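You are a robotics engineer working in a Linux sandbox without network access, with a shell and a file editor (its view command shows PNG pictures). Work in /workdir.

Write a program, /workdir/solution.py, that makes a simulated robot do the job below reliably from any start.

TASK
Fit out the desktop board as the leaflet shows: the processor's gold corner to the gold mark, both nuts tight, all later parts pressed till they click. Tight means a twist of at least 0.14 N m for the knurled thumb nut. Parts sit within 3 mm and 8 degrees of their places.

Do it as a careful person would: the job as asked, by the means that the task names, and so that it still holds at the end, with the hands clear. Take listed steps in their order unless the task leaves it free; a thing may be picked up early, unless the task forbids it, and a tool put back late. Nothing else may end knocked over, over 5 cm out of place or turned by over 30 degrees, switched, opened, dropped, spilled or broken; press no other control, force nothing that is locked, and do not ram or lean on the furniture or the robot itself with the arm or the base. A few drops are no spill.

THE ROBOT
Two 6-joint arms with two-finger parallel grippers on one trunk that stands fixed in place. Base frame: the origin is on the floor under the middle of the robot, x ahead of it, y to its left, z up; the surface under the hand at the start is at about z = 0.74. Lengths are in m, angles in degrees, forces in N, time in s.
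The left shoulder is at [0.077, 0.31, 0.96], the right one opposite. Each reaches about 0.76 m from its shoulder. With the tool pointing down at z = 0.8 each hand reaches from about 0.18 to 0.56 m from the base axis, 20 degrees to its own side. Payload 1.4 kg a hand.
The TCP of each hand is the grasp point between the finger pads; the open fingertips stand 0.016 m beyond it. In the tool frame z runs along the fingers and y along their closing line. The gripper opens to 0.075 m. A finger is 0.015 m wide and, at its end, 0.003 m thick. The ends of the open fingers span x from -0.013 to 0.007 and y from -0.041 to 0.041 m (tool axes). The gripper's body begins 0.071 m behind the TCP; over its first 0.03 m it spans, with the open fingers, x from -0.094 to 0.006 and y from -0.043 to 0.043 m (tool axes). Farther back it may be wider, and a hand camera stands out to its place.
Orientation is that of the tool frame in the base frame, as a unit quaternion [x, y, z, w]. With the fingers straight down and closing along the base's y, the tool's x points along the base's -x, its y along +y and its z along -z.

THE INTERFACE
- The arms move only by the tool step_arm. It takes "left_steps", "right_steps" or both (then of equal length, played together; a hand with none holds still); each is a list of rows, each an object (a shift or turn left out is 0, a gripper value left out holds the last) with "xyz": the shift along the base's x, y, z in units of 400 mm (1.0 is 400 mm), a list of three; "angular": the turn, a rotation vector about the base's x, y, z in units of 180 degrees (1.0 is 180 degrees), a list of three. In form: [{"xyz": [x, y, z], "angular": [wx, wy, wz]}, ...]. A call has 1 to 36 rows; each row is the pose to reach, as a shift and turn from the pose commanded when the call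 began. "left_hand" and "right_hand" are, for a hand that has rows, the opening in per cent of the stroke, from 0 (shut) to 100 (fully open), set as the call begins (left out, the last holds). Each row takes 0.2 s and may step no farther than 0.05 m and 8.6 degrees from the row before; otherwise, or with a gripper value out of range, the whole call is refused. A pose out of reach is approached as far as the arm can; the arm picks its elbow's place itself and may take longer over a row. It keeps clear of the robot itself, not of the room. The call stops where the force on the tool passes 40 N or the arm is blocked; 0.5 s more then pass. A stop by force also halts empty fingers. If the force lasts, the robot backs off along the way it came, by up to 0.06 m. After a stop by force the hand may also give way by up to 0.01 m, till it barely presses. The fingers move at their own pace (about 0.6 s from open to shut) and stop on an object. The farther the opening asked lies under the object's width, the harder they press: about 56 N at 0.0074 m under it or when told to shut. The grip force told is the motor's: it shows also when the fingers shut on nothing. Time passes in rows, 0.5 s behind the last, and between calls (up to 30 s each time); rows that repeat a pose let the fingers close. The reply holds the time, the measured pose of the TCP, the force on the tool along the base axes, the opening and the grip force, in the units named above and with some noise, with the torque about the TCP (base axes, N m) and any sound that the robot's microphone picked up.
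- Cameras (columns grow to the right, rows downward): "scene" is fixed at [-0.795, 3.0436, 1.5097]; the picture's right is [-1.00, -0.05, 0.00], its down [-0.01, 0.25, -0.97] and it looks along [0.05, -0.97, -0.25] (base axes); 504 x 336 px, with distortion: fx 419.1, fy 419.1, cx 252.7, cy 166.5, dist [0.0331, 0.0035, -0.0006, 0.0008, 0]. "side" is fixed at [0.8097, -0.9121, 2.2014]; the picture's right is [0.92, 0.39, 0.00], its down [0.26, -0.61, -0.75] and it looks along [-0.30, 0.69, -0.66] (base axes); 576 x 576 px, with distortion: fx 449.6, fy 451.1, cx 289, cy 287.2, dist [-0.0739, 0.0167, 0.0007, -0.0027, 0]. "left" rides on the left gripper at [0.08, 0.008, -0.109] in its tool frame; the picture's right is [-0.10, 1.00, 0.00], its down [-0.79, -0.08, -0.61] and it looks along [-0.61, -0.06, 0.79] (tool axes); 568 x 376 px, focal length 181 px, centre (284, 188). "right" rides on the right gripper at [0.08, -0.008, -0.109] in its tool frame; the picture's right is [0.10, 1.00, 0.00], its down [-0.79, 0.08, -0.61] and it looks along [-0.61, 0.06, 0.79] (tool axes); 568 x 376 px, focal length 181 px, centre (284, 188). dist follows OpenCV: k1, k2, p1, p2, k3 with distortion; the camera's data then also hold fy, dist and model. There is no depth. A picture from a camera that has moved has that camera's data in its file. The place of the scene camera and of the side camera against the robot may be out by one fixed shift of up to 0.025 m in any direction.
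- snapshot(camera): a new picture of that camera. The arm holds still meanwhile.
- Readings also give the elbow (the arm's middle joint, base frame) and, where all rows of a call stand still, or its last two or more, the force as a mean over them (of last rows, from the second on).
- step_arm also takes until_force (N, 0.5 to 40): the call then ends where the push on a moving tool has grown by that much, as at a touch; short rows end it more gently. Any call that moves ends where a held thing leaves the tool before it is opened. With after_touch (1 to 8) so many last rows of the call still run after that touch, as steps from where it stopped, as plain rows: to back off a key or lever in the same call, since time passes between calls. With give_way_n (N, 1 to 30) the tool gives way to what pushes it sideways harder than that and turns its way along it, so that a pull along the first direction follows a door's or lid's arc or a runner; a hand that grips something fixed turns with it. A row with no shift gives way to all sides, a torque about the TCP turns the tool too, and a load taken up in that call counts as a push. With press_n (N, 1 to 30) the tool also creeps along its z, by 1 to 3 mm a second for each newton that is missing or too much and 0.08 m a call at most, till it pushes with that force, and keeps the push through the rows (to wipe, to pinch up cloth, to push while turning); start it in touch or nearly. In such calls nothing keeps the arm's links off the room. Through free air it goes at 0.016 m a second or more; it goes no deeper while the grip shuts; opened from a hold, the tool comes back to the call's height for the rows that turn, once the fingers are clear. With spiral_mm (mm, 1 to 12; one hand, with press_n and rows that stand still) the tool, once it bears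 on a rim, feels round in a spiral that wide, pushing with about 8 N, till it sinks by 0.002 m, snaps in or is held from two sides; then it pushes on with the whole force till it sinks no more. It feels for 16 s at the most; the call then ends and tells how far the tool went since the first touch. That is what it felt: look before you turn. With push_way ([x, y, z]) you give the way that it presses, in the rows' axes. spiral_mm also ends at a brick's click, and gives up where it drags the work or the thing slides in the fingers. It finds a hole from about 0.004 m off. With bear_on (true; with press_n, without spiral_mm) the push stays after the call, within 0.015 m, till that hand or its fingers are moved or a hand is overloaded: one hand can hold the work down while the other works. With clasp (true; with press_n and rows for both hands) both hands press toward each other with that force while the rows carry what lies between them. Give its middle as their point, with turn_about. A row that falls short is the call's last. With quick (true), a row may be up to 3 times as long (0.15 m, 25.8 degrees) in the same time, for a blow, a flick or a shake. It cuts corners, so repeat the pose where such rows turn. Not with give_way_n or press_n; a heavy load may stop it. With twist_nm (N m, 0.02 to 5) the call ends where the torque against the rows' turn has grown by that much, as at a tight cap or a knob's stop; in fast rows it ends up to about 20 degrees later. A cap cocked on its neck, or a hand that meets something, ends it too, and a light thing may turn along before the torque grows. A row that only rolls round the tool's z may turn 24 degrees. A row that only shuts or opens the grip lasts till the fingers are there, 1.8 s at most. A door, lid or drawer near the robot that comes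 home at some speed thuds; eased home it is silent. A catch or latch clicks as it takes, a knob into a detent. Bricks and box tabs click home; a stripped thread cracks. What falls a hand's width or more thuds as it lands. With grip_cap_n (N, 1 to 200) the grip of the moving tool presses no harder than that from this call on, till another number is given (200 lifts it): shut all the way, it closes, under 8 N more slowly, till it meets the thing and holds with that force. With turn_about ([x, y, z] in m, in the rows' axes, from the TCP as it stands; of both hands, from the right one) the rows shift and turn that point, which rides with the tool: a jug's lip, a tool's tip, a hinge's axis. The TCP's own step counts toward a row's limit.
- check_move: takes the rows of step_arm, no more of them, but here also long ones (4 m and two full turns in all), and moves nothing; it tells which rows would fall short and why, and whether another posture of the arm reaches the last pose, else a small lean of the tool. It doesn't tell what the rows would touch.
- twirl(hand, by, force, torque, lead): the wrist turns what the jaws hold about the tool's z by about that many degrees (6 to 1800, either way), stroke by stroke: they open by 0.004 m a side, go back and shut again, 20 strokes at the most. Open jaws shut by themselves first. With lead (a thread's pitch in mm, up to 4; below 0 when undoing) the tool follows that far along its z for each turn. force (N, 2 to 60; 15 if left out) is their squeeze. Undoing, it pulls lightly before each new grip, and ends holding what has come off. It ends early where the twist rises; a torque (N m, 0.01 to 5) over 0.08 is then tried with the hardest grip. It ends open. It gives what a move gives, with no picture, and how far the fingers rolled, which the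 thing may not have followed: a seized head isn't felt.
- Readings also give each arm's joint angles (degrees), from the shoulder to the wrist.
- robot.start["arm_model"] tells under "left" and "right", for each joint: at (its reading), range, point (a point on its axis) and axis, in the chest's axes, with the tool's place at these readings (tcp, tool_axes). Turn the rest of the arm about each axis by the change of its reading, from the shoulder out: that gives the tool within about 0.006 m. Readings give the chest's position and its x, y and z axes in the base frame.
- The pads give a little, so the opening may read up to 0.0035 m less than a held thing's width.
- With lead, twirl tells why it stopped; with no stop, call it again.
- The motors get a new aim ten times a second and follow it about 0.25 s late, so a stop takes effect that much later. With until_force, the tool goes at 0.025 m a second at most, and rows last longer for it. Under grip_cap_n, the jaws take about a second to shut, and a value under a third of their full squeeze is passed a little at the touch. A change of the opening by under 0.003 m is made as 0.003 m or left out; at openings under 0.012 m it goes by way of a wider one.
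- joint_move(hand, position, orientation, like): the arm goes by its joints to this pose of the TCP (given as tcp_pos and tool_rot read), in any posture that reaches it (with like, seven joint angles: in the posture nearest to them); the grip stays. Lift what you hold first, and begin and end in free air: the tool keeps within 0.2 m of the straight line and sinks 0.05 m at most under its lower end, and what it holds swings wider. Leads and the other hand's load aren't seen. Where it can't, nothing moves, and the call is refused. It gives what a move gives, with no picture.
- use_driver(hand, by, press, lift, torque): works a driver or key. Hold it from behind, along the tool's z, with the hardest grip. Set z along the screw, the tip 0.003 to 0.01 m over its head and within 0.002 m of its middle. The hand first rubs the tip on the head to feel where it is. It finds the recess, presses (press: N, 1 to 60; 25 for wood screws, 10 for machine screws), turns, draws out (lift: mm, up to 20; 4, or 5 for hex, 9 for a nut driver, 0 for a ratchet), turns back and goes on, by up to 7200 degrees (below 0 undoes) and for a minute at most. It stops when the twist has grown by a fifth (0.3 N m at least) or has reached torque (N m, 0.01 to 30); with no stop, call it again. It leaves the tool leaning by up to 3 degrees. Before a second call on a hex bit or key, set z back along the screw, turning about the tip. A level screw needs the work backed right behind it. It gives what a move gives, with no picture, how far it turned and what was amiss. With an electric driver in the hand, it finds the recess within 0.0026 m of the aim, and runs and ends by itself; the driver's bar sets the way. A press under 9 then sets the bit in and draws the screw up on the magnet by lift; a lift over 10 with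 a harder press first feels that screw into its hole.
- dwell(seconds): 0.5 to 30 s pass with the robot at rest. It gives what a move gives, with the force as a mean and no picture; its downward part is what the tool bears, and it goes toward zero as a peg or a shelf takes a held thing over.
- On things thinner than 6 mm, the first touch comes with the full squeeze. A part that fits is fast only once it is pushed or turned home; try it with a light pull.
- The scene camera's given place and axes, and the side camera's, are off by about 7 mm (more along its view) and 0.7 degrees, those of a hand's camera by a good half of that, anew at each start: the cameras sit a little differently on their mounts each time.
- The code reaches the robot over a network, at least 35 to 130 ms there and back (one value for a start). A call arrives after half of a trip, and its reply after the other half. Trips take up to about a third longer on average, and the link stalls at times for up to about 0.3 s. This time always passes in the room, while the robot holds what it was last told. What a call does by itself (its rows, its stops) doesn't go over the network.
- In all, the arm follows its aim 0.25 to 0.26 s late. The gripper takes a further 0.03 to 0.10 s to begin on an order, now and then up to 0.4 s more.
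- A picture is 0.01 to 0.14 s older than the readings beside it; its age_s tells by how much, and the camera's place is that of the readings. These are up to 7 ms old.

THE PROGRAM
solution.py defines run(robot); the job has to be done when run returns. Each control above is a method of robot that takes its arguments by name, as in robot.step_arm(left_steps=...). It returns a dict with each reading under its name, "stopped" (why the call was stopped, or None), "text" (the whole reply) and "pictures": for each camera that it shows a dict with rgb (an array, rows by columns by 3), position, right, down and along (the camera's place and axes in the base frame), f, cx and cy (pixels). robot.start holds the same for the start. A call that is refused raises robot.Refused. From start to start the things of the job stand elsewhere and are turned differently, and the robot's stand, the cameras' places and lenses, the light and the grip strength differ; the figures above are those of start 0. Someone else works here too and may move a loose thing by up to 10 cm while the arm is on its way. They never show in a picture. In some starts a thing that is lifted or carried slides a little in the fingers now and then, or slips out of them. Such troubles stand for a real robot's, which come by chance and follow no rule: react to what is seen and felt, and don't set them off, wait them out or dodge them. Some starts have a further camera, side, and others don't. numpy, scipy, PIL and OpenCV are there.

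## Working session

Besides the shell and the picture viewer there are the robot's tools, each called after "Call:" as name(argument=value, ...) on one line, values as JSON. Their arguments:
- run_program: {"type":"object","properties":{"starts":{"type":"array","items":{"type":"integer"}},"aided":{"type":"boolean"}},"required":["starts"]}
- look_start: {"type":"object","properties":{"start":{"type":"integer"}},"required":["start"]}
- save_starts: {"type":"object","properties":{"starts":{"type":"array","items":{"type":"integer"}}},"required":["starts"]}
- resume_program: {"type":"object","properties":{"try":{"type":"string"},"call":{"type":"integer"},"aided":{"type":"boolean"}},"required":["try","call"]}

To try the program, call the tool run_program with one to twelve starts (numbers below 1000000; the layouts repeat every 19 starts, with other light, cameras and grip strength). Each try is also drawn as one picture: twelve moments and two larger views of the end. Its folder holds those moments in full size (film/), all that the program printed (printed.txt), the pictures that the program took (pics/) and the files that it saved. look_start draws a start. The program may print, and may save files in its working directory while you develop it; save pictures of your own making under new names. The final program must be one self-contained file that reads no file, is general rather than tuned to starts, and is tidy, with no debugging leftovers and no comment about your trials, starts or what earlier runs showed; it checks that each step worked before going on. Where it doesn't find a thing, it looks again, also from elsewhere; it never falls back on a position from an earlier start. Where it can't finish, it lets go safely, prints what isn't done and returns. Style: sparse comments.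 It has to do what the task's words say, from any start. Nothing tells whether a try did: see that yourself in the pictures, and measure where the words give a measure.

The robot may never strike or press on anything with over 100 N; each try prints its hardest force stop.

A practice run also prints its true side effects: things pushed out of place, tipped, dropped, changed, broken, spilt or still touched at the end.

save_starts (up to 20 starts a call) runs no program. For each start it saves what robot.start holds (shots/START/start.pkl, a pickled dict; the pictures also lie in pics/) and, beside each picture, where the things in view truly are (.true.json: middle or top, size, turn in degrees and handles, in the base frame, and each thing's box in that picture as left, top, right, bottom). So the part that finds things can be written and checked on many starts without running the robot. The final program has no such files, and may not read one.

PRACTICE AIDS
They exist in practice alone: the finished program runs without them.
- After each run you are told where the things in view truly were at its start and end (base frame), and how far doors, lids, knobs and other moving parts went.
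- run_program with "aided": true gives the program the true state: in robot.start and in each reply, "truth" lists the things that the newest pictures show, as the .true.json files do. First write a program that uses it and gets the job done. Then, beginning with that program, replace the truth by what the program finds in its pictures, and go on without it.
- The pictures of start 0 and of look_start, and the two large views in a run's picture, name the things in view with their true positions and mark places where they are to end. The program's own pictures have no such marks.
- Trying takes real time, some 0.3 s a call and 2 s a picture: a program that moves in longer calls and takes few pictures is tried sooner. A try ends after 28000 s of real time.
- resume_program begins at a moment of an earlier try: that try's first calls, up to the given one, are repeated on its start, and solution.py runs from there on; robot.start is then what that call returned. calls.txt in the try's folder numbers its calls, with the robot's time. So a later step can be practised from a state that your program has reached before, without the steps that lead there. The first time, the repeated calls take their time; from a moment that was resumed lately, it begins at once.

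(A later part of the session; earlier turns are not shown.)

```bash
cd /workdir && cat src/i_kinds.py src/k_grasp.py src/l_plan.py
```

```text
# ---------------------------------------------------------------- the leaflet

RESTS = {'up': np.eye(3), 'front': ry(-np.pi / 2), 'back': ry(np.pi / 2), 'left': rx(-np.pi / 2), 'right': rx(np.pi / 2),
         'down': rx(np.pi)}


HOMES = {'memory stick': (0, (-75.5, 33.8, 6), (-75.5, 80.3, 6)), 'video card': (0, (144.5, -6.5, 6)), 'clock cell': (0, (76, -79, 5)),
         'processor': (1, (-36, 67, 13)), 'socket frame': (1, (-29, -60, 13)), 'stick drive': (1, (43, 51.5, 13)),
         'drive heat sink': (1, (47, -59, 13))}


DIAGONALS = [(1, 2, angle) for angle in (-35, -25, 25, 35)]


class Kind:
    """A kind of part. turns: how often it fits in a full turn. entry: its height over the seat at the first touch.

    Its rests are named after the side that lies below, the usual ones before the bar. body: its shape for grasps.
    skews: slanted grasps that hold it. plain: its look without fine ribs. tab: which of its solids can be pinched alone."""

    def __init__(self, name, solids, seats, turns, entry, rests, body=None, skews=(), plain=None, tab=None):
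        self.name, self.model, self.turns, self.entry = name, Model(solids), turns, entry * MM
        self.seats = [pose(p=np.array(seat) * MM) for seat in seats]
        self.skin, self.radius = Skin(self.model), norm(self.model.high - self.model.middle)
        self.rests = {name: RESTS[name] for name in rests.replace('|', '').split()}
        self.clicks = name not in ('processor', 'socket frame', 'cooler', 'thumb nut')
        self.stop = 0.005 if name == 'thumb nut' else 0
        self.usual = rests.split('|')[0].split()
        self.body, self.skews = body or [solid for solid in solids if solid.hard], skews
        self.plain, self.tab = Model(plain) if plain else self.model, tab and solids[tab]
        self.twins = pose(rz(np.arange(turns or 24) * 2 * np.pi / (turns or 24)))
        self.hull = np.vstack([solid.corners for solid in self.body] + [self.skin.points[::4]])

    def apart(self, A, B):
        """The distance and the angle between two poses, as far as they can be told apart."""
        turned = A[:3, :3].T @ B[:3, :3]
        cosine = (np.einsum('nij,ij->n', self.twins[:, :3, :3], turned).max() - 1) / 2 if self.turns else turned[2, 2]
        return norm(apply(A, self.model.middle) - apply(B, self.model.middle)), np.arccos(np.clip(cosine, -1, 1))

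    def lying(self, rest, yaw, at):
        """Poses on a rest, with the part's middle over the given points and its lowest corner on their level."""
        R = self.rests[rest]
        drop = ((self.model.corners - self.model.middle) @ R[2]).min()
        R = rz(yaw) @ R
        return pose(R, at - drop * Z - R @ self.model.middle)


def leaflet():
    return [
        [Kind('processor', processor(), [(*SOCKET, 3)], 1, 2.7, 'up |', [box(40, 40, (0, 7), SILVER)])],
        [Kind('socket frame', socket_frame(), [(*SOCKET, 0)], 2, 5.7, 'up |', [box(74, 58, (0, 8), RED)])],
        [Kind('cooler', cooler(), [(*SOCKET, 10)], 2, 17.5, 'up | front')],
        [Kind('thumb nut', nut(), [(*at, 17) for at in STUDS], 0, 14.5, 'up | front down')],
        [Kind('fan', fan(), [(*SOCKET, 40)], 4, 3.5, 'up | down')],
        [Kind('square heat sink', square_sink(), [(62, 38, 1.5)], 4, 2.5, 'up | front down', [box(36, 36, (0, 15), GOLD)]),
         Kind('long heat sink', long_sink(), [(-109, 18, 1), (-109, -48, 1)], 2, 2.5, 'front | up down', [box(14, 56, (0, 24), GREY)],
              plain=long_sink_outline())],
        [Kind('clock cell', cell(), [(18, 50, 1)], 2, 7.5, 'up | front'),
         Kind('stick drive', drive(), [(14, -20, 2)], 1, 7, 'up |')],
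        [Kind('drive heat sink', drive_sink(), [(14, -20, 5.5)], 2, 3.5, 'up | front')],
        [Kind('memory stick', memory(), [(-42, 86, 1.5), (-42, 106, 1.5)], 1, 4.5, 'up | left right')],
        [Kind('security module', security(), [(104, 66, 1.2)], 2, 5, 'front | up left down', None, DIAGONALS),
         Kind('buzzer', buzzer(), [(104, 102, 1)], 0, 3.3, 'front | up down'),
         Kind('start button', start_button(), [(62, 98, 1.2)], 2, 5, 'front | up left down', None, DIAGONALS),
         Kind('wireless module', wireless(), [(58, -14, 1.2)], 2, 5, 'front | up left')],
        [Kind('network card', network_card(), [(54, -70, 1.2)], 1, 5, 'front | back up', tab=3)],
        [Kind('video card', video_card(), [(108, -50, 1.2)], 1, 5, 'up | front back', tab=2)]]


class Part:
    """One part: its pose, if known. Its state is home, loose, held, astray on the board, or seated."""

    def __init__(self, kind, number):
        self.kind, self.model, homes = kind, kind.model, HOMES.get(kind.name)
        self.home, self.state = homes and (homes[0], homes[1 + number]), 'home' if homes else 'loose'
        self.T, self.last, self.trust, self.fast = None, None, 0, False
        self.seat, self.turns, self.decoys = kind.seats[number], 0, []

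    def lose(self, place):
        self.T, self.last, self.state, self.trust = None, place, 'loose', 0

    @property
    def middle(self):
        return apply(self.T, self.model.middle)


# ---------------------------------------------------------------- ways to hold a part

ANCHOR = np.array([-1, 0, 12]) * MM
WIDEST = 0.0695


def lack(value, enough):
    return np.maximum(1 - value / enough, 0) ** 2


def finger_face():
    """Points of a finger's inner face as x, setback and z. The pad's come first, then a guard around it."""
    pad = [(x, 0, z) for z in np.arange(13.6, -9, -2) for x in np.arange(4.5, -8, -2.4)]
    guard = [(x, 1.3, z) for z in np.arange(17, -13, -5) for x in (8, 0.88 * z - 23)] + [(x, 1.3, 17) for x in (-4, 0, 4)]
    guard += [(x, 1.3 - 0.05 * (z + 12), z) for z in np.arange(-12, -60, -9) for x in np.linspace(7, 0.88 * z - 22, 5)]
    return np.array(pad + guard) * MM, len(pad)


def anchors(low, high, narrow):
    """Places for the fingertip on a face: along its middle lines, at its corners and along its long edges."""
    insets = np.array([-1, 1.5, 4, 7, 12]) * MM
    middle, half = (low + high) / 2, (high - low) / 2
    steps = [[s * (h - inset) for inset in insets if inset < h - MM for s in (1, -1)] * (not thin)
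             for h, thin in zip(half, narrow)]
    places = [(0, 0)] + [(u, 0) for u in steps[0]] + [(0, v) for v in steps[1]]
    places += [(u, v) for u in steps[0][2:8] for v in steps[1][2:8] if abs(half[0] - abs(u) - half[1] + abs(v)) < MM]
    for k in (0, 1):
        if half[k] > 0.025:
            places += [(along, across)[::1 - 2 * k] for along in half[k] * np.array([-0.6, 0.6]) for across in steps[1 - k][2::]]
    return middle + np.array(places)


class Grasps:
    """Poses of a part in the tool frame, each with the fingers' distance, a cost, and how much farther they may open."""

    def __init__(self, G, width, cost, play):
        self.G, self.width, self.cost, self.play = G, width, cost, play

    def __getitem__(self, index):
        return Grasps(self.G[index], self.width[index], self.cost[index], self.play[index])

    def __len__(self):
        return len(self.cost)

    def shun(self, G):
        """Makes the grasps dear that are like one that failed."""
        alike = (self.G[:, :3, :3] * G[:3, :3]).sum((1, 2)) > 1 + 2 * np.cos(22 * DEG)
        self.cost = self.cost + 4 * alike * (norm(apply(self.G @ inv(G), ANCHOR) - ANCHOR) < 0.012)

    def leaning(self, angle):
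        """Deep grasps on a standing card's top edge, come at aslant. The card swings square as the fingers shut."""
        at = apply(inv(self.G), ANCHOR - 0.005 * Z)
        fits = (abs(self.G[:, 1, 0]) > 0.99) & (self.G[:, 2, 2] < -0.85) & (abs(at[:, 2] - 0.057) < 0.004)
        swing = pose(ry(angle), at - at @ ry(angle).T)
        return Grasps(self.G @ swing, self.width + 0.03 * abs(angle), np.where(fits, self.cost + 1 + abs(angle), np.inf), self.play)


def tools_on(solid, axis, skews=()):
    """Sets of the tool's poses with the fingers on both sides of a solid, each with its extra cost."""
    low, high, across = solid.corners.min(0), solid.corners.max(0), [(axis + 1) % 3, (axis + 2) % 3]
    round_about = np.argmax(abs(solid.normals[-1])) if len(solid.corners) > 16 else None
    spots = anchors(low[across], high[across], [round_about not in (None, axis, k) for k in across])
    places = np.tile((low + high) / 2, (len(spots), 1))
    places[:, across] = spots
    square = np.roll(np.eye(3), axis - 1, 0) @ ry(np.arange(0, 360, 5) * DEG)
    square = np.vstack([square, square @ rz(np.pi)])
    for about, skew in [(0, 0)] + [s[1:] for s in skews if s[0] == axis]:
        R = turn(about, skew * DEG) @ (square[square[:, 2, 2] < -0.2] if skew else square)
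        yield pose(R[:, None], places - (R @ ANCHOR)[:, None]).reshape(-1, 4, 4), 1.2 * bool(skew)


def grasps_of(kind):
    found = [close_on(kind, kind.body, *tools) for axis in np.flatnonzero(np.ptp(kind.body[0].corners, axis=0) < WIDEST)
             for tools in tools_on(kind.body[0], axis, kind.skews)]
    if kind.tab:
        G, width, cost, _ = close_on(kind, [kind.tab], *next(tools_on(kind.tab, 1)))
        plays = np.arange(0.004, 0.0161, 0.001)
        points = np.stack([apply(inv(G), opened(FINGER_BALLS, width + play)[..., :3]) for play in plays])
        gaps = np.min([(points @ s.normals.T - s.offsets).max(-1).min(-1) for s in kind.body if s is not kind.tab], 0)
        play = plays[np.cumprod(gaps > 0.0003, 0).sum(0) - 1] * (gaps[0] > 0.0003)
        found.append([a[play > 0.0045] for a in (G, width, cost + 0.5 + 2 * lack(play, 0.012), play)])
    return Grasps(*[np.concatenate(a) for a in zip(*found)])


def close_on(kind, solids, tools, extra):
    """Shuts the fingers from poses in the part's frame, and keeps the grasps that hold."""
    face, pads = finger_face()
    origins, way = np.float32(apply(tools, face * (1, 0, 1))), np.float32(tools[:, :3, 1])
    sides = np.full((2,) + origins.shape[:2], -1, np.float32)
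    for solid in solids:
        slope = (way @ np.float32(solid.normals.T) + np.float32(1e-7)).T[..., None]
        crossings = np.moveaxis(np.float32(solid.offsets) - origins @ np.float32(solid.normals.T), -1, 0) / slope
        ends = np.where(slope > 0, crossings, 1).min(0), np.where(slope < 0, -crossings, 1).min(0)
        np.maximum(sides, np.array(ends) - np.float32(face[:, 1]), out=sides, where=ends[0] + ends[1] > 0)
    stops = sides.max(2)
    touch = (sides[..., :pads] > stops[..., None] - 0.001) & (stops[..., None] > -1)
    count, width = touch.sum(2), stops.sum(0)
    spots = touch @ face[:pads] / np.maximum(count, 1)[..., None]
    slant = (norm(spots[0] - spots[1]) - 0.002) / np.maximum(width, MM)
    G = inv(shifted(tools, way * (stops[0] - stops[1])[:, None] / 2))
    depth = np.minimum(0.0146 - face[:pads, 2], np.minimum(0.009 - face[:pads, 0], face[:pads, 0] + 0.012))
    hold = np.minimum((touch * depth).max(2).min(0), 0.007)
    keep = (count.min(0) >= 4) & (hold > 0.0025) & (slant < 0.5) & (width < WIDEST)
    G, width, spots = G[keep], width[keep], spots.mean(0)[keep]
    lever = norm((apply(G, kind.model.middle) - spots) * (1, 0, 1))
    cost = extra + 10 / count.min(0)[keep] + ((0.007 - hold[keep]) / 0.003) ** 2 + lever / 0.04 + 2 * np.maximum(slant[keep], 0)
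    outline = np.vstack([kind.model.corners[::1 + len(kind.model.corners) // 60], kind.skin.points[::12]])
    keep = hand_distance(apply(G, outline), width[:, None])[1].min(1) > 0.004
    return G[keep], width[keep], cost[keep], np.minimum(0.075 - width[keep], 0.016)


# ---------------------------------------------------------------- planning

PICKING, HANDING, LETTING_GO = 0.008, 0.012, 0.005
STAND_OFF, HAND_OVER = 0.05, 2.5


def meeting_poses(side):
    """Poses of the giving hand in the air between the two arms."""
    draw = np.random.default_rng(0).uniform
    q = draw((-58, 0, -45, -70, -70, -110), (-20, 60, 50, 75, 70, 110), (120000, 6)) * DEG * (SIDE[side], 1, 1, 1, 1, 1)
    T = fk(side, q)
    return T[(abs(T[:, :3, 3] - (0.39, 0, 0.93)) < (0.08, 0.1, 0.08)).all(1) & (T[:, 2, 2] < 0.35)][:5000]


MEETINGS = {side: meeting_poses(side) for side in SIDE}


def in_view(kind, load, eyes, hands, terrain=None):
    """For each camera's place, the share of a part that it sees past some hands, given as pose and opening."""
    marks, normals = apply(load, kind.skin.points[::7]), kind.skin.normals[::7] @ load[:3, :3].T
    back = eyes[:, None] - marks
    ray = marks[:, None] + back[:, :, None] * np.geomspace(0.02, 0.8, 14)[:, None]
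    free = np.all([np.minimum(*hand_distance(apply(inv(tool), ray), opening)).min(2) > 0 for tool, opening in hands], 0)
    if terrain is not None:
        free &= (ray[..., 2] > terrain.height(ray)).all(2)
    facing = np.maximum((back * normals).sum(2), 0)
    return (facing * free).sum(1) / facing.sum(1)


def rate_stations(cal, side, grasps, poses, terrain, slack, loose=None):
    """For each grasp the cost of holding the part at the best of some poses, and which pose that is."""
    cost = np.full((len(poses), len(grasps)), np.inf)
    upward = poses[:, 2, :3] @ grasps.G[:, 1:3, :3].transpose(1, 2, 0)
    at, held = np.nonzero((upward[1] < 0.05) & (abs(upward[0]) < 0.55))
    tools = poses[at] @ inv(grasps.G[held])
    room = cal.reach(side, tools)[1]
    ok = np.flatnonzero(room > 0.5 * DEG)
    fingers = opened(FINGER_BALLS, grasps.width[held[ok]] + slack)
    free = terrain.clearance(shifted(tools[ok], 0.0007 * Z), fingers[:, :40]) >= 0
    ok, fingers = ok[free], fingers[free]
    near = terrain.clearance(shifted(tools[ok], 0.003 * Z), fingers)
    far = np.minimum(terrain.clearance(tools[ok], BODY_BALLS),
                     terrain.clearance(tools[ok], opened(SLIDER_BALLS, grasps.width[held[ok]] + slack)))
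    total = 2 * lack(room[ok], 9 * DEG) + 1.5 * lack(near, 0.005) + 2 * lack(far, 0.016) + 0.6 * (1 + tools[ok, 2, 2])
    if loose is not None:
        total += 8 * lack(np.minimum(loose.clearance(tools[ok], fingers), loose.clearance(tools[ok], BODY_BALLS) - 0.006), 0.013)
    cost[at[ok], held[ok]] = np.where((near > 0) & (far > 0.003), total, np.inf)
    return cost.min(0), cost.argmin(0)


def hands_apart(first, second):
    """The least distance between two hands that hold one part, with a discount on that of their bodies."""
    gaps = []
    for one, other in ((first, second), (second, first)):
        M = np.float32(one.G @ inv(other.G))
        balls = [opened(FINGER_BALLS[:12], other.width), opened(FINGER_BALLS[::3], other.width + HANDING),
                 opened(FINGER_BALLS[1::3], other.width + HANDING), opened(SLIDER_BALLS[::3], other.width + HANDING)]
        width = np.float32(one.width)[:, None]
        fingers, body = hand_distance(apply(M, np.float32(np.concatenate(balls, 1)[..., :3])), width, HANDING)
        bodies = np.minimum(*hand_distance(apply(M, np.float32(BODY_BALLS[::2, :3])), width, HANDING)) - BODY_BALLS[::2, 3]
        gaps += [fingers.min(1), body.min(1) / 2.5, bodies.min(1) / 2.5]
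    return np.min(gaps, 0)


def rate_pairs(first, second):
    facing = (first.G[:, 2, :3] * second.G[:, 2, :3]).sum(1)
    cost, ok = np.full(len(facing), np.inf), np.flatnonzero(facing < 0.55)
    if len(ok):
        gap = hands_apart(first[ok], second[ok])
        cost[ok] = np.where(gap > 0.0022, HAND_OVER + 6 * lack(gap, 0.007) + 2 * np.maximum(facing[ok], 0), np.inf)
    return cost


def varied(cost, most):
    """Some of the cheaper choices, not all alike."""
    noisy = cost - 0.7 * np.random.default_rng(0).gumbel(size=len(cost))
    chosen = np.union1d(np.argsort(noisy)[:most], np.argsort(cost)[:most // 10])
    return chosen[np.isfinite(cost[chosen])]


class Step:
    """A grasp of one arm and what comes next: the seat, or the meeting at which the other arm takes over."""

    def __init__(self, side, grasp, cost, meeting=None, taker=None):
        self.side, self.grasp, self.cost, self.meeting, self.taker = side, grasp, cost, meeting, taker


class Planner:
    """Finds the grasps by which a part gets to its seat: one, or two or three with hand-overs in the air."""

    def __init__(self, cal, kind, grasps, seats, terrain):
        self.cal, self.kind, self.grasps, self.seats, self.terrain = cal, kind, grasps, seats, terrain
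        self.ends = {side: self.rate_seating(side, grasps)[0] + grasps.cost for side in SIDE}
        self.relays = {}

    def rate_seating(self, side, grasps):
        return rate_stations(self.cal, side, grasps, self.seats, self.terrain, LETTING_GO)

    def takers(self, side, relayed):
        """Grasps with the cost of all that follows them: the seating, or else one more hand-over."""
        if not relayed:
            chosen = varied(self.ends[side], 250)
            return self.grasps[chosen], self.ends[side][chosen]
        if side not in self.relays:
            middle, last = varied(self.grasps.cost, 300), varied(self.ends[OTHER[side]], 70)
            i, j = np.indices((len(middle), len(last))).reshape(2, -1)
            cost = rate_pairs(self.grasps[middle[i]], self.grasps[last[j]]) + self.ends[OTHER[side]][last[j]]
            cost = cost.reshape(len(middle), -1).min(1, initial=np.inf) + self.grasps.cost[middle] + 1
            self.relays[side] = self.grasps[middle], cost
        return self.relays[side]

    def meeting(self, side, given, taken):
        """The cost of the best pose in the air for a hand-over, and the giver's pose there."""
        givers, across = MEETINGS[side], given.G[0] @ inv(taken.G[0])
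        ready = across @ pose(p=-STAND_OFF * Z)
        eye = (ready @ self.cal.mount(OTHER[side]))[None, :3, 3]
        seen = in_view(self.kind, given.G[0], eye, [(np.eye(4), given.width[0]), (ready, taken.width[0] + HANDING)])[0]
        if seen < 0.25:
            return np.inf, None
        takers = givers @ across
        qa, qb = self.cal.reach(side, givers), self.cal.reach(OTHER[side], takers)
        backed = self.cal.reach(OTHER[side], takers @ pose(p=-STAND_OFF * Z))[1]
        room = np.min([qa[1], qb[1], backed, 72 * DEG - abs(qb[0][:, 0])], 0)
        cost = 2 * lack(room, 35 * DEG) + 0.3 * (2 + givers[:, 2, 2] + takers[:, 2, 2]) + abs(givers[:, 2, 3] - 0.87) * 4
        cost += 5 * lack(seen, 0.8)
        ok = np.argsort(np.where(room > 7 * DEG, cost, np.inf))[:min(120, (room > 7 * DEG).sum())]
        links = link_balls(side, qa[0][ok]), link_balls(OTHER[side], qb[0][ok])
        gaps = [norm(links[0][:, :, None] - links[1][:, None]).min((1, 2)) - 2 * LINK_RADIUS]
        for tools, balls in ((givers[ok], links[1]), (takers[ok], links[0])):
            gaps += [np.minimum(*hand_distance(apply(inv(tools), balls), 0.075)).min(1) - LINK_RADIUS,
                     self.terrain.clearance(shifted(tools, -0.01 * Z), hand_balls(0.075))]
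        ok = ok[np.min(gaps, 0) > 0.02]
        return (cost[ok[0]], givers[ok[0]]) if len(ok) else (np.inf, None)

    def best(self, starts):
        """The best first step. starts: for each arm the grasps it can begin with, their costs, and those of seating."""
        best = Step(None, None, np.inf)
        for side, (grasps, cost, seating) in starts.items():
            k = np.argmin(cost + seating)
            if cost[k] + seating[k] < best.cost:
                best = Step(side, grasps[[k]], cost[k] + seating[k])
        for relayed in (False, True):
            for side, (grasps, cost, _) in starts.items():
                if cost.min() + (HAND_OVER + 1.5) * (1 + relayed) < best.cost:
                    chosen = varied(cost, 250)
                    best = self.handing(side, grasps[chosen], cost[chosen], *self.takers(OTHER[side], relayed), best)
        return best

    def handing(self, side, givers, before, takers, after, best):
        total = (before[:, None] + after).ravel()
        order = np.argsort(total)[:np.isfinite(total).sum()]
        for first in range(0, len(order), 2500):
            batch = order[first:first + 2500]
            if total[batch[0]] + HAND_OVER + 1 > best.cost:
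                break
            i, j = np.divmod(batch, len(after))
            cost = total[batch] + rate_pairs(givers[i], takers[j])
            for k in varied(cost, 10):
                if cost[k] + 0.6 < best.cost:
                    extra, meeting = self.meeting(side, givers[i[[k]]], takers[j[[k]]])
                    if cost[k] + extra < best.cost:
                        best = Step(side, givers[i[[k]]], cost[k] + extra, meeting, takers[j[[k]]])
        return best
```

```bash
cd /workdir && cat src/m_hand.py src/o_pick.py
```

```text
# ---------------------------------------------------------------- moving a hand

class Stuck(Exception):
    """A step can't be finished."""


class Slipped(Exception):
    """A part has left the fingers."""

    def __init__(self, hand):
        super().__init__()
        self.hand = hand


class Hand(Arm):
    """An arm with its gripper, camera and load, in true terms."""

    RUN = DEG * np.array([1.2, 2.5, 2.2, 2.2, 2, 2])
    SIGNS = np.array(list(itertools.product((1, -1), repeat=6)))
    ROOM = 0.018

    def __init__(self, robot, side, cal):
        super().__init__(robot, side)
        self.cal, self.part, self.grasp = cal, None, None
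        self.droop, self.runs, self.cast = np.zeros(6), 0, np.ones(3)
        self.parking = ik(side, pose(pointing(35 * SIDE[side] * DEG), (0.27, 0.45 * SIDE[side], 0.98)))[0]

    @property
    def tool(self):
        return self.cal.tool(self.side, self.q, self.lag)

    def tools(self, path):
        """Roughly the tool's poses along a path of readings."""
        error = self.cal.error(self.side, path[len(path) // 2])
        return shifted(fk(self.side, path + error), self.cal.base(self.side))

    @property
    def load(self):
        """The pose of the held part."""
        return self.tool @ self.grasp.G[0]

    def balls(self, opening=None):
        balls = hand_balls(self.opening if opening is None else opening)
        if self.part is None:
            return balls
        return np.vstack([balls, np.pad(apply(self.grasp.G[0], self.part.kind.hull), ((0, 0), (0, 1)))])

    def room(self, path, terrain, opening=None, berth=0):
        """The distance from things and, less a berth, from the other arm, along a path of readings."""
        tools, balls, other = self.tools(path), self.balls(opening), self.other
        links = np.pad(link_balls(self.side, path), ((0, 0), (0, 0), (0, 1)), constant_values=LINK_RADIUS)
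        own = np.concatenate([np.dstack([apply(tools, balls[::3, :3]), np.tile(balls[::3, 3], (len(path), 1))]), links], 1)
        gaps = np.minimum(np.minimum(*hand_distance(apply(inv(other.tool), own[..., :3]), other.opening)),
                          norm(own[..., None, :3] - link_balls(other.side, other.q)).min(-1) - LINK_RADIUS)
        if other.part is not None:
            gaps = np.minimum(gaps, norm(own[..., None, :3] - apply(other.tool, other.balls()[-60::3, :3])).min(-1))
        mast = norm(own[..., :2]) - own[..., 3] - 0.09
        return np.min([terrain.headroom(tools, balls), (gaps - own[..., 3]).min(1) - berth, mast.min(1)], 0)

    def play(self, path, opening=None, **options):
        reply = super().play(path, opening, **options)
        if self.part is not None and opening is None and (self.opening < 0.0004 or 'left the' in (reply['stopped'] or '')):
            raise Slipped(self)
        return reply

    def follow(self, aims, **options):
        path = [self.aim]
        for aim in np.clip(aims, LOW - 1.5 * DEG, HIGH + 1.5 * DEG):
            path += self.ramp(path[-1], aim)
        return self.play(path[1:], **options)

    def drive(self, aims, **options):
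        """Goes through some aims. The other hand makes way if it is idle and the robot finds it too near."""
        reply, other = self.follow(aims, **options), self.other
        if 'other arm' in reply['text'] and self.part is not None and other.part is None:
            away = (shoulder(other.side) - other.tool[:3, 3]) * (1, 1, 0)
            other.follow(other.ahead(other.line(other.tool, shifted(other.tool, 0.03 * away / norm(away) + 0.02 * Z), 0.012)))
            reply = self.follow(aims[-1:], **options)
        return reply

    def ahead(self, path):
        """The aims that lead the joints along a path against their friction."""
        sag, band = friction(self.side, path[0])
        pull, aims = np.clip((self.aim - self.q - self.droop - sag) / band, -1, 1), []
        for before, q in zip(path, path[1:]):
            pull = np.where(abs(q - before) < 0.02 * DEG, pull, np.sign(q - before))
            aims.append(self.aim_for(q, pull))
        return aims

    def aim_for(self, q, pull=0):
        sag, band = friction(self.side, q)
        return q + self.droop + sag + pull * band

    def line(self, start, end, step):
        """Readings along the straight way between two poses."""
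        change = difference(end, start)
        shares = np.linspace(0, 1, 2 + int(max(norm(change[:3]) / step, norm(change[3:]) / (5 * DEG))))
        poses = np.array([moved(start, change * share) for share in shares])
        path = self.cal.reach(self.side, poses)[0]
        fixes = [self.cal.readings(self.side, poses[k]) - path[k] for k in (0, -1)]
        return path + fixes[0] + np.outer(shares, fixes[1] - fixes[0])

    def glide(self, T, step=0.008, **options):
        path = self.line(self.tool, T, step)
        path[0] = self.q
        return self.drive(self.ahead(path), **options)

    def way_up(self, q, terrain, opening):
        """Readings from q upward to where the hand is well clear of everything."""
        start = self.tools(q[None])[0]
        for lean in (0, 0.5, 1.5):
            inward = (shoulder(self.side) - start[:3, 3]) * (1, 1, 0)
            path, reach = self.cal.reach(self.side, shifted(start, np.outer(np.arange(12) * 0.015, Z + lean * inward)))
            path += q - path[0]
            clear = terrain.headroom(self.tools(path), self.balls(opening)) > self.ROOM + 0.002
            if clear.any() and (reach[1:clear.argmax() + 1] > 0).all():
                return path[:clear.argmax() + 1]
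        return path[:3]

    def route(self, start, goal, terrain, opening):
        """Readings from start to goal that keep clear, by way of others if need be."""
        def free(a, b):
            path = np.linspace(a, b, 3 + int(abs(b - a) @ (0.55, 0.55, 0.4, 0.25, 0.25, 0.15) / 0.02))
            return self.room(path, terrain, opening).min() > needed

        needed = min(self.ROOM, self.room(np.array([start, goal]), terrain, opening).min() - 0.002)
        if free(start, goal):
            return [start, goal]
        chance = np.random.default_rng(0)
        rise = DEG * np.array([0, -22, 8, 0, 0, 0])
        for size in np.linspace(0.2, 3, 70):
            shake = chance.normal(size=(2, 6)) * DEG * (8, 5, 8, 10, 10, 15) * size
            ends = [start + (goal - start) * share for share in np.sort(chance.uniform(-0.1, 1.1, 2))]
            vias = np.clip(ends + rise * min(size, 1.3) + shake, np.maximum(LOW, -115 * DEG) + 8 * DEG, HIGH - 8 * DEG)
            if self.room(vias, terrain, opening).min() > needed and free(start, vias[0]) and free(vias[1], goal) and free(*vias):
                return [start, *vias, goal]
        raise Stuck('the %s arm finds no free way' % self.side)

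    def travel(self, goal, terrain, opening=None):
        """Goes to a pose, or to joint readings, over everything on the way."""
        goal = goal if goal.ndim == 1 else self.cal.readings(self.side, goal)
        widest, self.droop, self.runs = max(self.opening, opening or 0), np.zeros(6), 0
        up, down = self.way_up(self.q, terrain, self.opening), self.way_up(goal, terrain, widest)[::-1]
        across = self.route(up[-1], down[0], terrain, widest)
        aims = self.ahead([*up, *across[1:], *down[1:]])
        if opening is not None and len(up) > 1:
            self.drive(aims[:len(up) - 1], rest=0)
            aims = aims[len(up) - 1:]
        if self.drive(aims, opening=opening, rest=5)['stopped']:
            raise Stuck('the %s arm met something on its way' % self.side)

    def park(self, terrain):
        if abs(self.q - self.parking).max() > 8 * DEG:
            self.travel(self.parking, terrain)

    def run_in(self, T, terrain, way=-Z, length=0.0):
        """Comes to a pose along a way. Each joint takes a run at it, since short moves stick."""
        path = self.line(shifted(T, -way * length), T, 0.004)
        moving = abs(path[-1] - path[0]) > 1 * DEG
        path[:, ~moving] = path[-1, ~moving]
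        trend = self.cal.readings(self.side, T) - self.cal.readings(self.side, shifted(T, -way * max(length, 0.01)))
        signs = self.SIGNS[((self.SIGNS * trend > 0) | ~(moving | (np.arange(6) == 1) & (way[2] < -0.9))).all(1)]
        runs = signs * np.maximum(self.RUN - abs(path[-1] - path[0]), 0.3 * self.RUN)
        tools = self.tools((path[0] - runs[:, None] * np.array([0.3, 0.6, 1])[:, None]).reshape(-1, 6))
        room = terrain.clearance(tools, self.balls()).reshape(len(runs), 3)
        back = tools[2::3, :3, 3] - T[:3, 3]
        cost = norm(np.cross(back, way)) + 0.5 * back @ way - 4 * np.minimum(room - (0.002, 0.004, 0.006), 0).sum(1)
        best = np.argmin(cost + (path[0, 2] - runs[:, 2] < LOW[2]))
        path += self.cal.readings(self.side, T, signs[best]) - path[-1]
        start = path[0] - runs[best]
        path = [*np.linspace(start, path[0], 5)[1:], *path[1:][:100 * bool(length)]]
        self.drive(self.ahead([self.q, start - runs[best] * 0.2]) * 2 + [self.aim_for(q, signs[best]) for q in path], rest=3)
        note('run', self.side, path[-1], self.q, signs[best], self.aim, self.part and self.part.kind.name)
        self.runs += 1
        self.droop = np.clip(self.droop + np.clip(path[-1] - self.q, -1.5 * DEG, 1.5 * DEG) / min(self.runs + 1, 4), -2 * DEG, 2 * DEG)

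    def bearing(self, force, point, q):
        """The aim with which the arm, at the readings q, bears on a point with a force."""
        return self.aim_for(q) + jacobian(self.side, q, point)[:3].T @ force / STIFFNESS

    def push(self, force, point, q):
        """Presses down. What goes beyond the joints' lawful lag is left to the robot's own pressing."""
        lag = abs(self.bearing(-Z, point, q) - self.aim_for(q)).max()
        own = min(force, 10 * DEG / lag)
        self.drive(np.linspace(self.aim, self.bearing(-own * Z, point, q), 4)[1:])
        if own < force:
            self.play([self.aim] * 6, press_n=min(force + 3, 30), push_way=[0, 0, -1])

    def press(self, point, q, clicks):
        """Presses harder and harder till there has been a click."""
        for force in (16, 22, 28):
            if self.clicks == clicks:
                self.push(force, point, q)
                note('push', force, self.peak, self.clicks - clicks)

    def shove(self, force, point, q):
        """A short push, for a force that the joints aren't allowed to keep up."""
        self.push(20, point, q)
        self.drive([self.bearing(-force * Z, point, q)], rest=0)
        note('shove', force, self.peak)

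    def relax(self, point):
        """Takes the force off but for a light touch."""
        self.drive(np.linspace(self.aim, self.bearing(-3 * Z, point, self.q), 4)[1:])

    def sink(self, height, point):
        """Lowers a point with the shoulder alone, which leaves the other joints as they are."""
        shoulder_only = np.eye(6)[1]
        goal = self.q - shoulder_only * height / jacobian(self.side, self.q, point)[2, 1]
        self.drive([self.aim_for(q, shoulder_only) for q in np.linspace(self.q, goal, 4)[1:]])
        return goal

    def grip(self, opening, **options):
        self.play([self.aim], opening=opening, **options)

    def shut(self):
        """Closes the fingers. Tells whether they press on something."""
        for _ in range(3):
            self.grip(0)
            if self.reply[self.side + '_finger_force'] > 15:
                return self.opening > 0.0004
        return False

    def look(self):
        view, other = self.picture(), self.other
        view.other = other.tool, other.opening, link_balls(other.side, other.q)
        self.frame(view)
        return view

    def frame(self, view):
        """Places a picture's camera by the present calibration, and masks what it shows of the arms."""
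        view.doubt = self.cal.predict(view)
        if view.board is not None:
            view.camera = self.cal.board @ inv(view.board)
            view.tool = view.camera @ inv(self.cal.mount(self.side))
        tool, opening, links = view.other
        view.hand = [(fingers(view.opening), view.tool), (fingers(opening), tool)]
        corners = 0.04 * np.array(list(itertools.product((-1, 1), repeat=3)))
        bodies = bodies_of([(palm(opening), tool), (CAMERA_CASE, tool)]) + [centre + corners for centre in links]
        bodies = [body for body in bodies if apply(inv(view.camera), body)[:, 2].min() > 0]
        view.blocked = outline_mask(view.camera, bodies + bodies_of([(palm(view.opening), view.tool)]), 3)
        balance(view, self.cast, self.cal.board)
        self.cast = view.gain


# ---------------------------------------------------------------- taking hold

def squared(G, planned):
    """A measured grasp as the closing fingers leave it: centred between them and square to them."""
    miss = planned @ inv(G)
    slip, turned = ANCHOR - apply(miss, ANCHOR), -rotvec(miss[:3, :3])[1]
    return pose(ry(turned), ANCHOR + slip * (1, 0, 1)) @ shifted(planned, -ANCHOR)


class Beside:
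    """The room beside a hand that holds a part in the air."""

    def __init__(self, terrain, hand):
        self.terrain, self.hand, self.from_tool, self.from_part = terrain, hand, inv(hand.tool), inv(hand.load)

    def clearance(self, poses, balls):
        points, model = apply(poses, balls[:, :3]), self.hand.part.model
        beyond = abs(apply(self.from_part, points) - model.middle) - (model.high - model.low) / 2
        gaps = np.min([*hand_distance(apply(self.from_tool, points), self.hand.opening), norm(np.maximum(beyond, 0))], 0)
        return np.minimum((gaps - balls[:, 3]).min(1), self.terrain.clearance(poses, balls))

    def way_out(self, T, opening):
        """How far open fingers have to draw back to be clear."""
        depths = np.arange(0.008, 0.06, 0.002)
        swept = np.vstack([opened(FINGER_BALLS, opening * share) for share in (0, 0.5, 1)])
        clear = self.clearance(T @ pose(p=-np.outer(depths, Z)), swept) > 0.005
        return depths[clear.argmax() if clear.any() else -1]


class Handler(Lookout):
    """Picks parts up, passes them from hand to hand and lays them down."""

    library = {}

    def grasps(self, kind):
        if kind not in self.library:
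            self.library = {kind: grasps_of(kind)}
        return self.library[kind]

    def planner(self, part):
        kind, scene = part.kind, self.scene
        return Planner(self.cal, kind, self.grasps(kind), scene.board @ part.seat @ kind.twins, scene.terrain([part]))

    def widest(self, T, grasp, terrain, least):
        """The widest opening for a grasp that leaves the fingers room."""
        slacks = np.linspace(min(least, grasp.play[0]), grasp.play[0], 6)
        room = terrain.clearance(shifted(T, 0.004 * Z), opened(FINGER_BALLS, grasp.width[0] + slacks))
        return min(grasp.width[0] + slacks[np.argmax(np.minimum(np.minimum(room, 0.006), slacks / 2) + 0.01 * slacks)], 0.075)

    def approach(self, hand, part, grasp, room, way, depth, doubts, around, safe=lambda: True):
        """Brings the open fingers round a part from depth away. Tells whether they got there."""
        prior, short = part.T, 0
        weights = np.array([1, min(0.005 / max(hand.opening - grasp.width[0], 0.001), 1), 1])
        for tries in range(6):
            view = self.look(hand)
            fit = seek(part.kind, prior, *doubts, [view], lambda v: v.hand + around)
            note('again', '%.2f/%.2f/%.1f' % (fit.look, fit.share, fit.seen) + '!' * fit.surprise, difference(fit.T, prior), view=view, show=[(part.model, fit.T)])
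            part.T = fit.T if fit.sure else part.T
            if not fit.sure or part.kind.apart(fit.T, prior)[0] > 0.012 or not safe():
                return False
            T = part.T @ inv(grasp.G[0])
            hand.run_in(T, room, way, depth)
            miss = apply(inv(T) @ hand.tool, ANCHOR) - ANCHOR
            note('arrive', miss)
            if norm(miss * weights) < 0.0015 + 0.0003 * tries:
                return True
            short += (T[:3, :3] @ miss) @ way < -0.003
            hand.glide(shifted(T, -way * (depth + 0.008)), 0.012)
            if short > 2:
                break
        return False

    def close(self, hand, part, grasp, T, over=0.0008):
        """Shuts the fingers on the part at the pose T. Tells whether they hold it at its width."""
        held = hand.shut()
        note('shut', hand.opening, grasp.width, hand.reply[hand.side + '_finger_force'])
        if not held or not -0.003 - over < hand.opening - grasp.width[0] < over:
            return False
        hand.part, part.state = part, 'held'
        hand.prior = squared(inv(hand.tool) @ T, grasp.G[0])
        hand.grasp = Grasps(hand.prior[None].copy(), grasp.width, grasp.cost, grasp.play)
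        return True

    def lift(self, hand, part, entry, grasp, around, over=0.0008):
        """Comes down on a part as entry says, and lifts it in a grasp. Tells the hand if it then holds the part."""
        kind, terrain, T = part.kind, self.scene.terrain(), part.T @ inv(entry.G[0])
        opening, depth = self.widest(T, entry, around, PICKING), np.arange(0.008, 0.07, 0.004)
        depth = depth[np.argmax(terrain.clearance(shifted(T, np.outer(depth, Z)), hand_balls(opening + 0.004)) - 0.007 > -depth / 15)]
        depth = max(depth, apply(part.T, kind.hull)[:, 2].max() - apply(T, FINGER_BALLS[:, :3])[:, 2].min() + 0.003)
        note('pick', kind.name, hand.side, T, entry.width[0], opening, depth)
        self.go(hand, shifted(T, (depth + 0.012) * Z), terrain, opening)
        doubts = [lying_doubt(part, part.T, *doubt) for doubt in ((2, 0.8, 0.7, 1.5), (6, 1, 2, 8))]
        if not self.approach(hand, part, entry, terrain, -Z, depth, doubts, self.scene.around([part])):
            return None
        held = self.close(hand, part, grasp, part.T @ inv(entry.G[0]) @ grasp.G[0], over)
        if not held:
            hand.grip(opening)
        hand.glide(shifted(hand.tool, (depth + 0.012) * Z))
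        return hand if held else None

    def pick(self, part, planner):
        """Takes the part from where it lies. Tells the hand that holds it, if one does."""
        grasps, kind, loose = planner.grasps, part.kind, self.scene.loose(part)
        poses = part.T @ kind.twins[:1 if kind.turns else None]
        standing = kind.name == 'video card' and part.state == 'home'
        ways = [grasps] + [grasps.leaning(angle * DEG) for angle in (12, 20, 28) if standing]
        rate = lambda side, choice: rate_stations(self.cal, side, choice, poses, planner.terrain, PICKING, loose)
        rated = {side: np.array([rate(side, way)[0] + way.cost for way in ways]) for side in SIDE}
        step = planner.best({side: (grasps, rated[side].min(0), planner.ends[side] - grasps.cost) for side in SIDE})
        note('plan', step.cost, step.taker is not None)
        if step.side is None:
            return self.move_aside(part, planner.terrain)
        k = np.argmin(abs(grasps.G - step.grasp.G).sum((1, 2)))
        way = ways[rated[step.side][:, k].argmin()]
        part.T = poses[rate(step.side, way[[k]])[1][0]]
        hand = self.lift(self.hands[step.side], part, way[[k]], step.grasp, planner.terrain, 0.0008 if way is grasps else 0.006)
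        if hand is None:
            grasps.shun(step.grasp.G[0])
        return hand

    def move_aside(self, part, terrain):
        """Takes a part that lies awkwardly in whatever way it can be had, and lays it down within easy reach."""
        found, middle, corners = [], part.middle, np.vstack([apply(part.T, solid.corners) for solid in part.kind.body])
        yaw, tilt, roll, rise = [g.ravel() for g in np.meshgrid(
            np.arange(-30, 31, 5) * DEG, np.arange(0, 59, 2) * DEG, np.arange(-90, 91, 15) * DEG, np.arange(0, 9, 1.5) * MM)]
        for hand in self.hands.values():
            R = pointing(np.arctan2(*(middle - shoulder(hand.side))[1::-1]) + yaw, tilt, roll)
            width = np.ptp(R[:, :, 1] @ corners.T, axis=1)
            G = inv(pose(R, middle + np.outer(rise - 0.001, Z) - R @ ANCHOR)) @ part.T
            holds = Grasps(G, width, 300 * rise + 60 * width + 6 * abs(R[:, 2, 1]), np.minimum(0.075 - width, 0.016))[width < WIDEST]
            cost = rate_stations(self.cal, hand.side, holds, part.T[None], terrain, PICKING)[0] + holds.cost if len(holds) else []
            found += [(cost[k], hand, holds[[k]]) for k in varied(np.array(cost), 10)[:1]]
        if not found:
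            raise Stuck('the %s lies out of reach' % part.kind.name)
        _, hand, hold = min(found, key=lambda f: f[0])
        if self.lift(hand, part, hold, hold, terrain, 0.012):
            self.lay_down(hand)

    def hand_over(self, giver, step, terrain):
        """Passes the part to the other hand. Tells whether that has taken it."""
        taker, part, scene = giver.other, giver.part, self.scene
        self.go(giver, step.meeting, terrain)
        unknown = self.in_hand(giver, [giver.look()], scene.around()).covariance * 2
        part.T, width = giver.load, step.taker.width[0]
        T, expected = part.T @ inv(step.taker.G[0]), part.T
        opening, room = width + min(HANDING, step.taker.play[0]), Beside(terrain, giver)
        depth = room.way_out(T, opening)
        note('hand over', giver.side, giver.tool, T, width, depth, hands_apart(giver.grasp, step.taker))
        doubt = unknown + about(part.T, part.middle, spread(1.8, 1.2))

        def safe():
            slip = unknown @ np.linalg.solve(doubt, difference(part.T, expected))
            giver.grasp.G[0] = giver.prior = inv(giver.tool) @ moved(expected, slip)
            return hands_apart(giver.grasp, step.taker)[0] > 0.0008

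        if not safe():
            return False
        taker.travel(T @ pose(p=-max(STAND_OFF, depth + 0.015) * Z), terrain, opening)
        taken = (self.approach(taker, part, step.taker, room, T[:3, 2], depth, (doubt, 6 * doubt), scene.around(), safe)
                 and self.close(taker, part, step.taker, part.T, 0.0015))
        keeper, leaver = (taker, giver) if taken else (giver, taker)
        leaver.part = None
        leaver.grip(giver.grasp.width[0] + min(HANDING, giver.grasp.play[0]) if taken else opening)
        depth = Beside(terrain, keeper).way_out(leaver.tool, leaver.opening)
        leaver.glide(leaver.tool @ pose(p=-max(STAND_OFF, depth + 0.015) * Z))
        leaver.park(terrain)
        return taken

    def release(self, hand, T, terrain, state):
        part, hand.part, hand.droop = hand.part, None, np.zeros(6)
        hand.grip(self.widest(hand.tool, hand.grasp, terrain, LETTING_GO))
        part.T, part.state = T, state
        depth = apply(T, part.kind.hull)[:, 2].max() - apply(hand.tool, FINGER_BALLS[:, :3])[:, 2].min()
        hand.glide(shifted(hand.tool, (depth + 0.02) * Z))

    def lay_down(self, hand):
        """Puts the held part on a free place of the mat or the rack: on a rest if it can, else as low as the fingers allow."""
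        scene, kind, terrain = self.scene, hand.part.kind, self.scene.terrain()
        spots = apply(scene.board, np.array(list(itertools.product(*[np.arange(*b, 0.025) for b in scene.mat.T], [0]))))
        spots[:, 2] = terrain.height(spots)
        spots = spots[(terrain.height(spots, -3) < np.minimum(spots[:, 2], TABLE_Z + 0.006) + 0.001) & (spots[:, 0] > 0.33)]
        spots = spots[np.argsort(norm(spots - shoulder(hand.side) * (1, 0.7, 1) - 0.38 * X))[:60]]
        yaws = np.arange(12)[:, None] * 30 * DEG
        usual, others = [np.vstack([kind.lying(rest, yaws, spots).reshape(-1, 4, 4) for rest in rests]) for rests in (kind.rests, RESTS)]
        upright = np.vstack([pose(pointing(yaw, 15 * DEG), spots) for yaw in yaws[:, 0]]) @ hand.grasp.G[0]
        outline = np.vstack([kind.hull, apply(inv(hand.grasp.G[0]), opened(FINGER_BALLS, hand.opening)[:, :3])])
        upright[:, 2, 3] = np.tile(spots[:, 2], 12) - (outline @ upright[0, 2, :3]).min()
        for poses in (usual, others, upright):
            outline = apply(poses, kind.hull[::3])
            poses = poses[terrain.height(outline, 4).max(1) < outline[..., 2].min(1) + 0.002]
            if len(poses):
                cost, at = rate_stations(self.cal, hand.side, hand.grasp, shifted(poses, 0.002 * Z), terrain, LETTING_GO)
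                if np.isfinite(cost[0]):
                    T = poses[at[0]]
                    self.go(hand, shifted(T, 0.006 * Z) @ inv(hand.grasp.G[0]), terrain)
                    hand.sink(hand.load[2, 3] - T[2, 3], T[:3, 3])
                    note('lay down', T, hand.load)
                    return self.release(hand, T, terrain, 'loose')
        raise Stuck('there is no place to lay the %s down' % kind.name)
```

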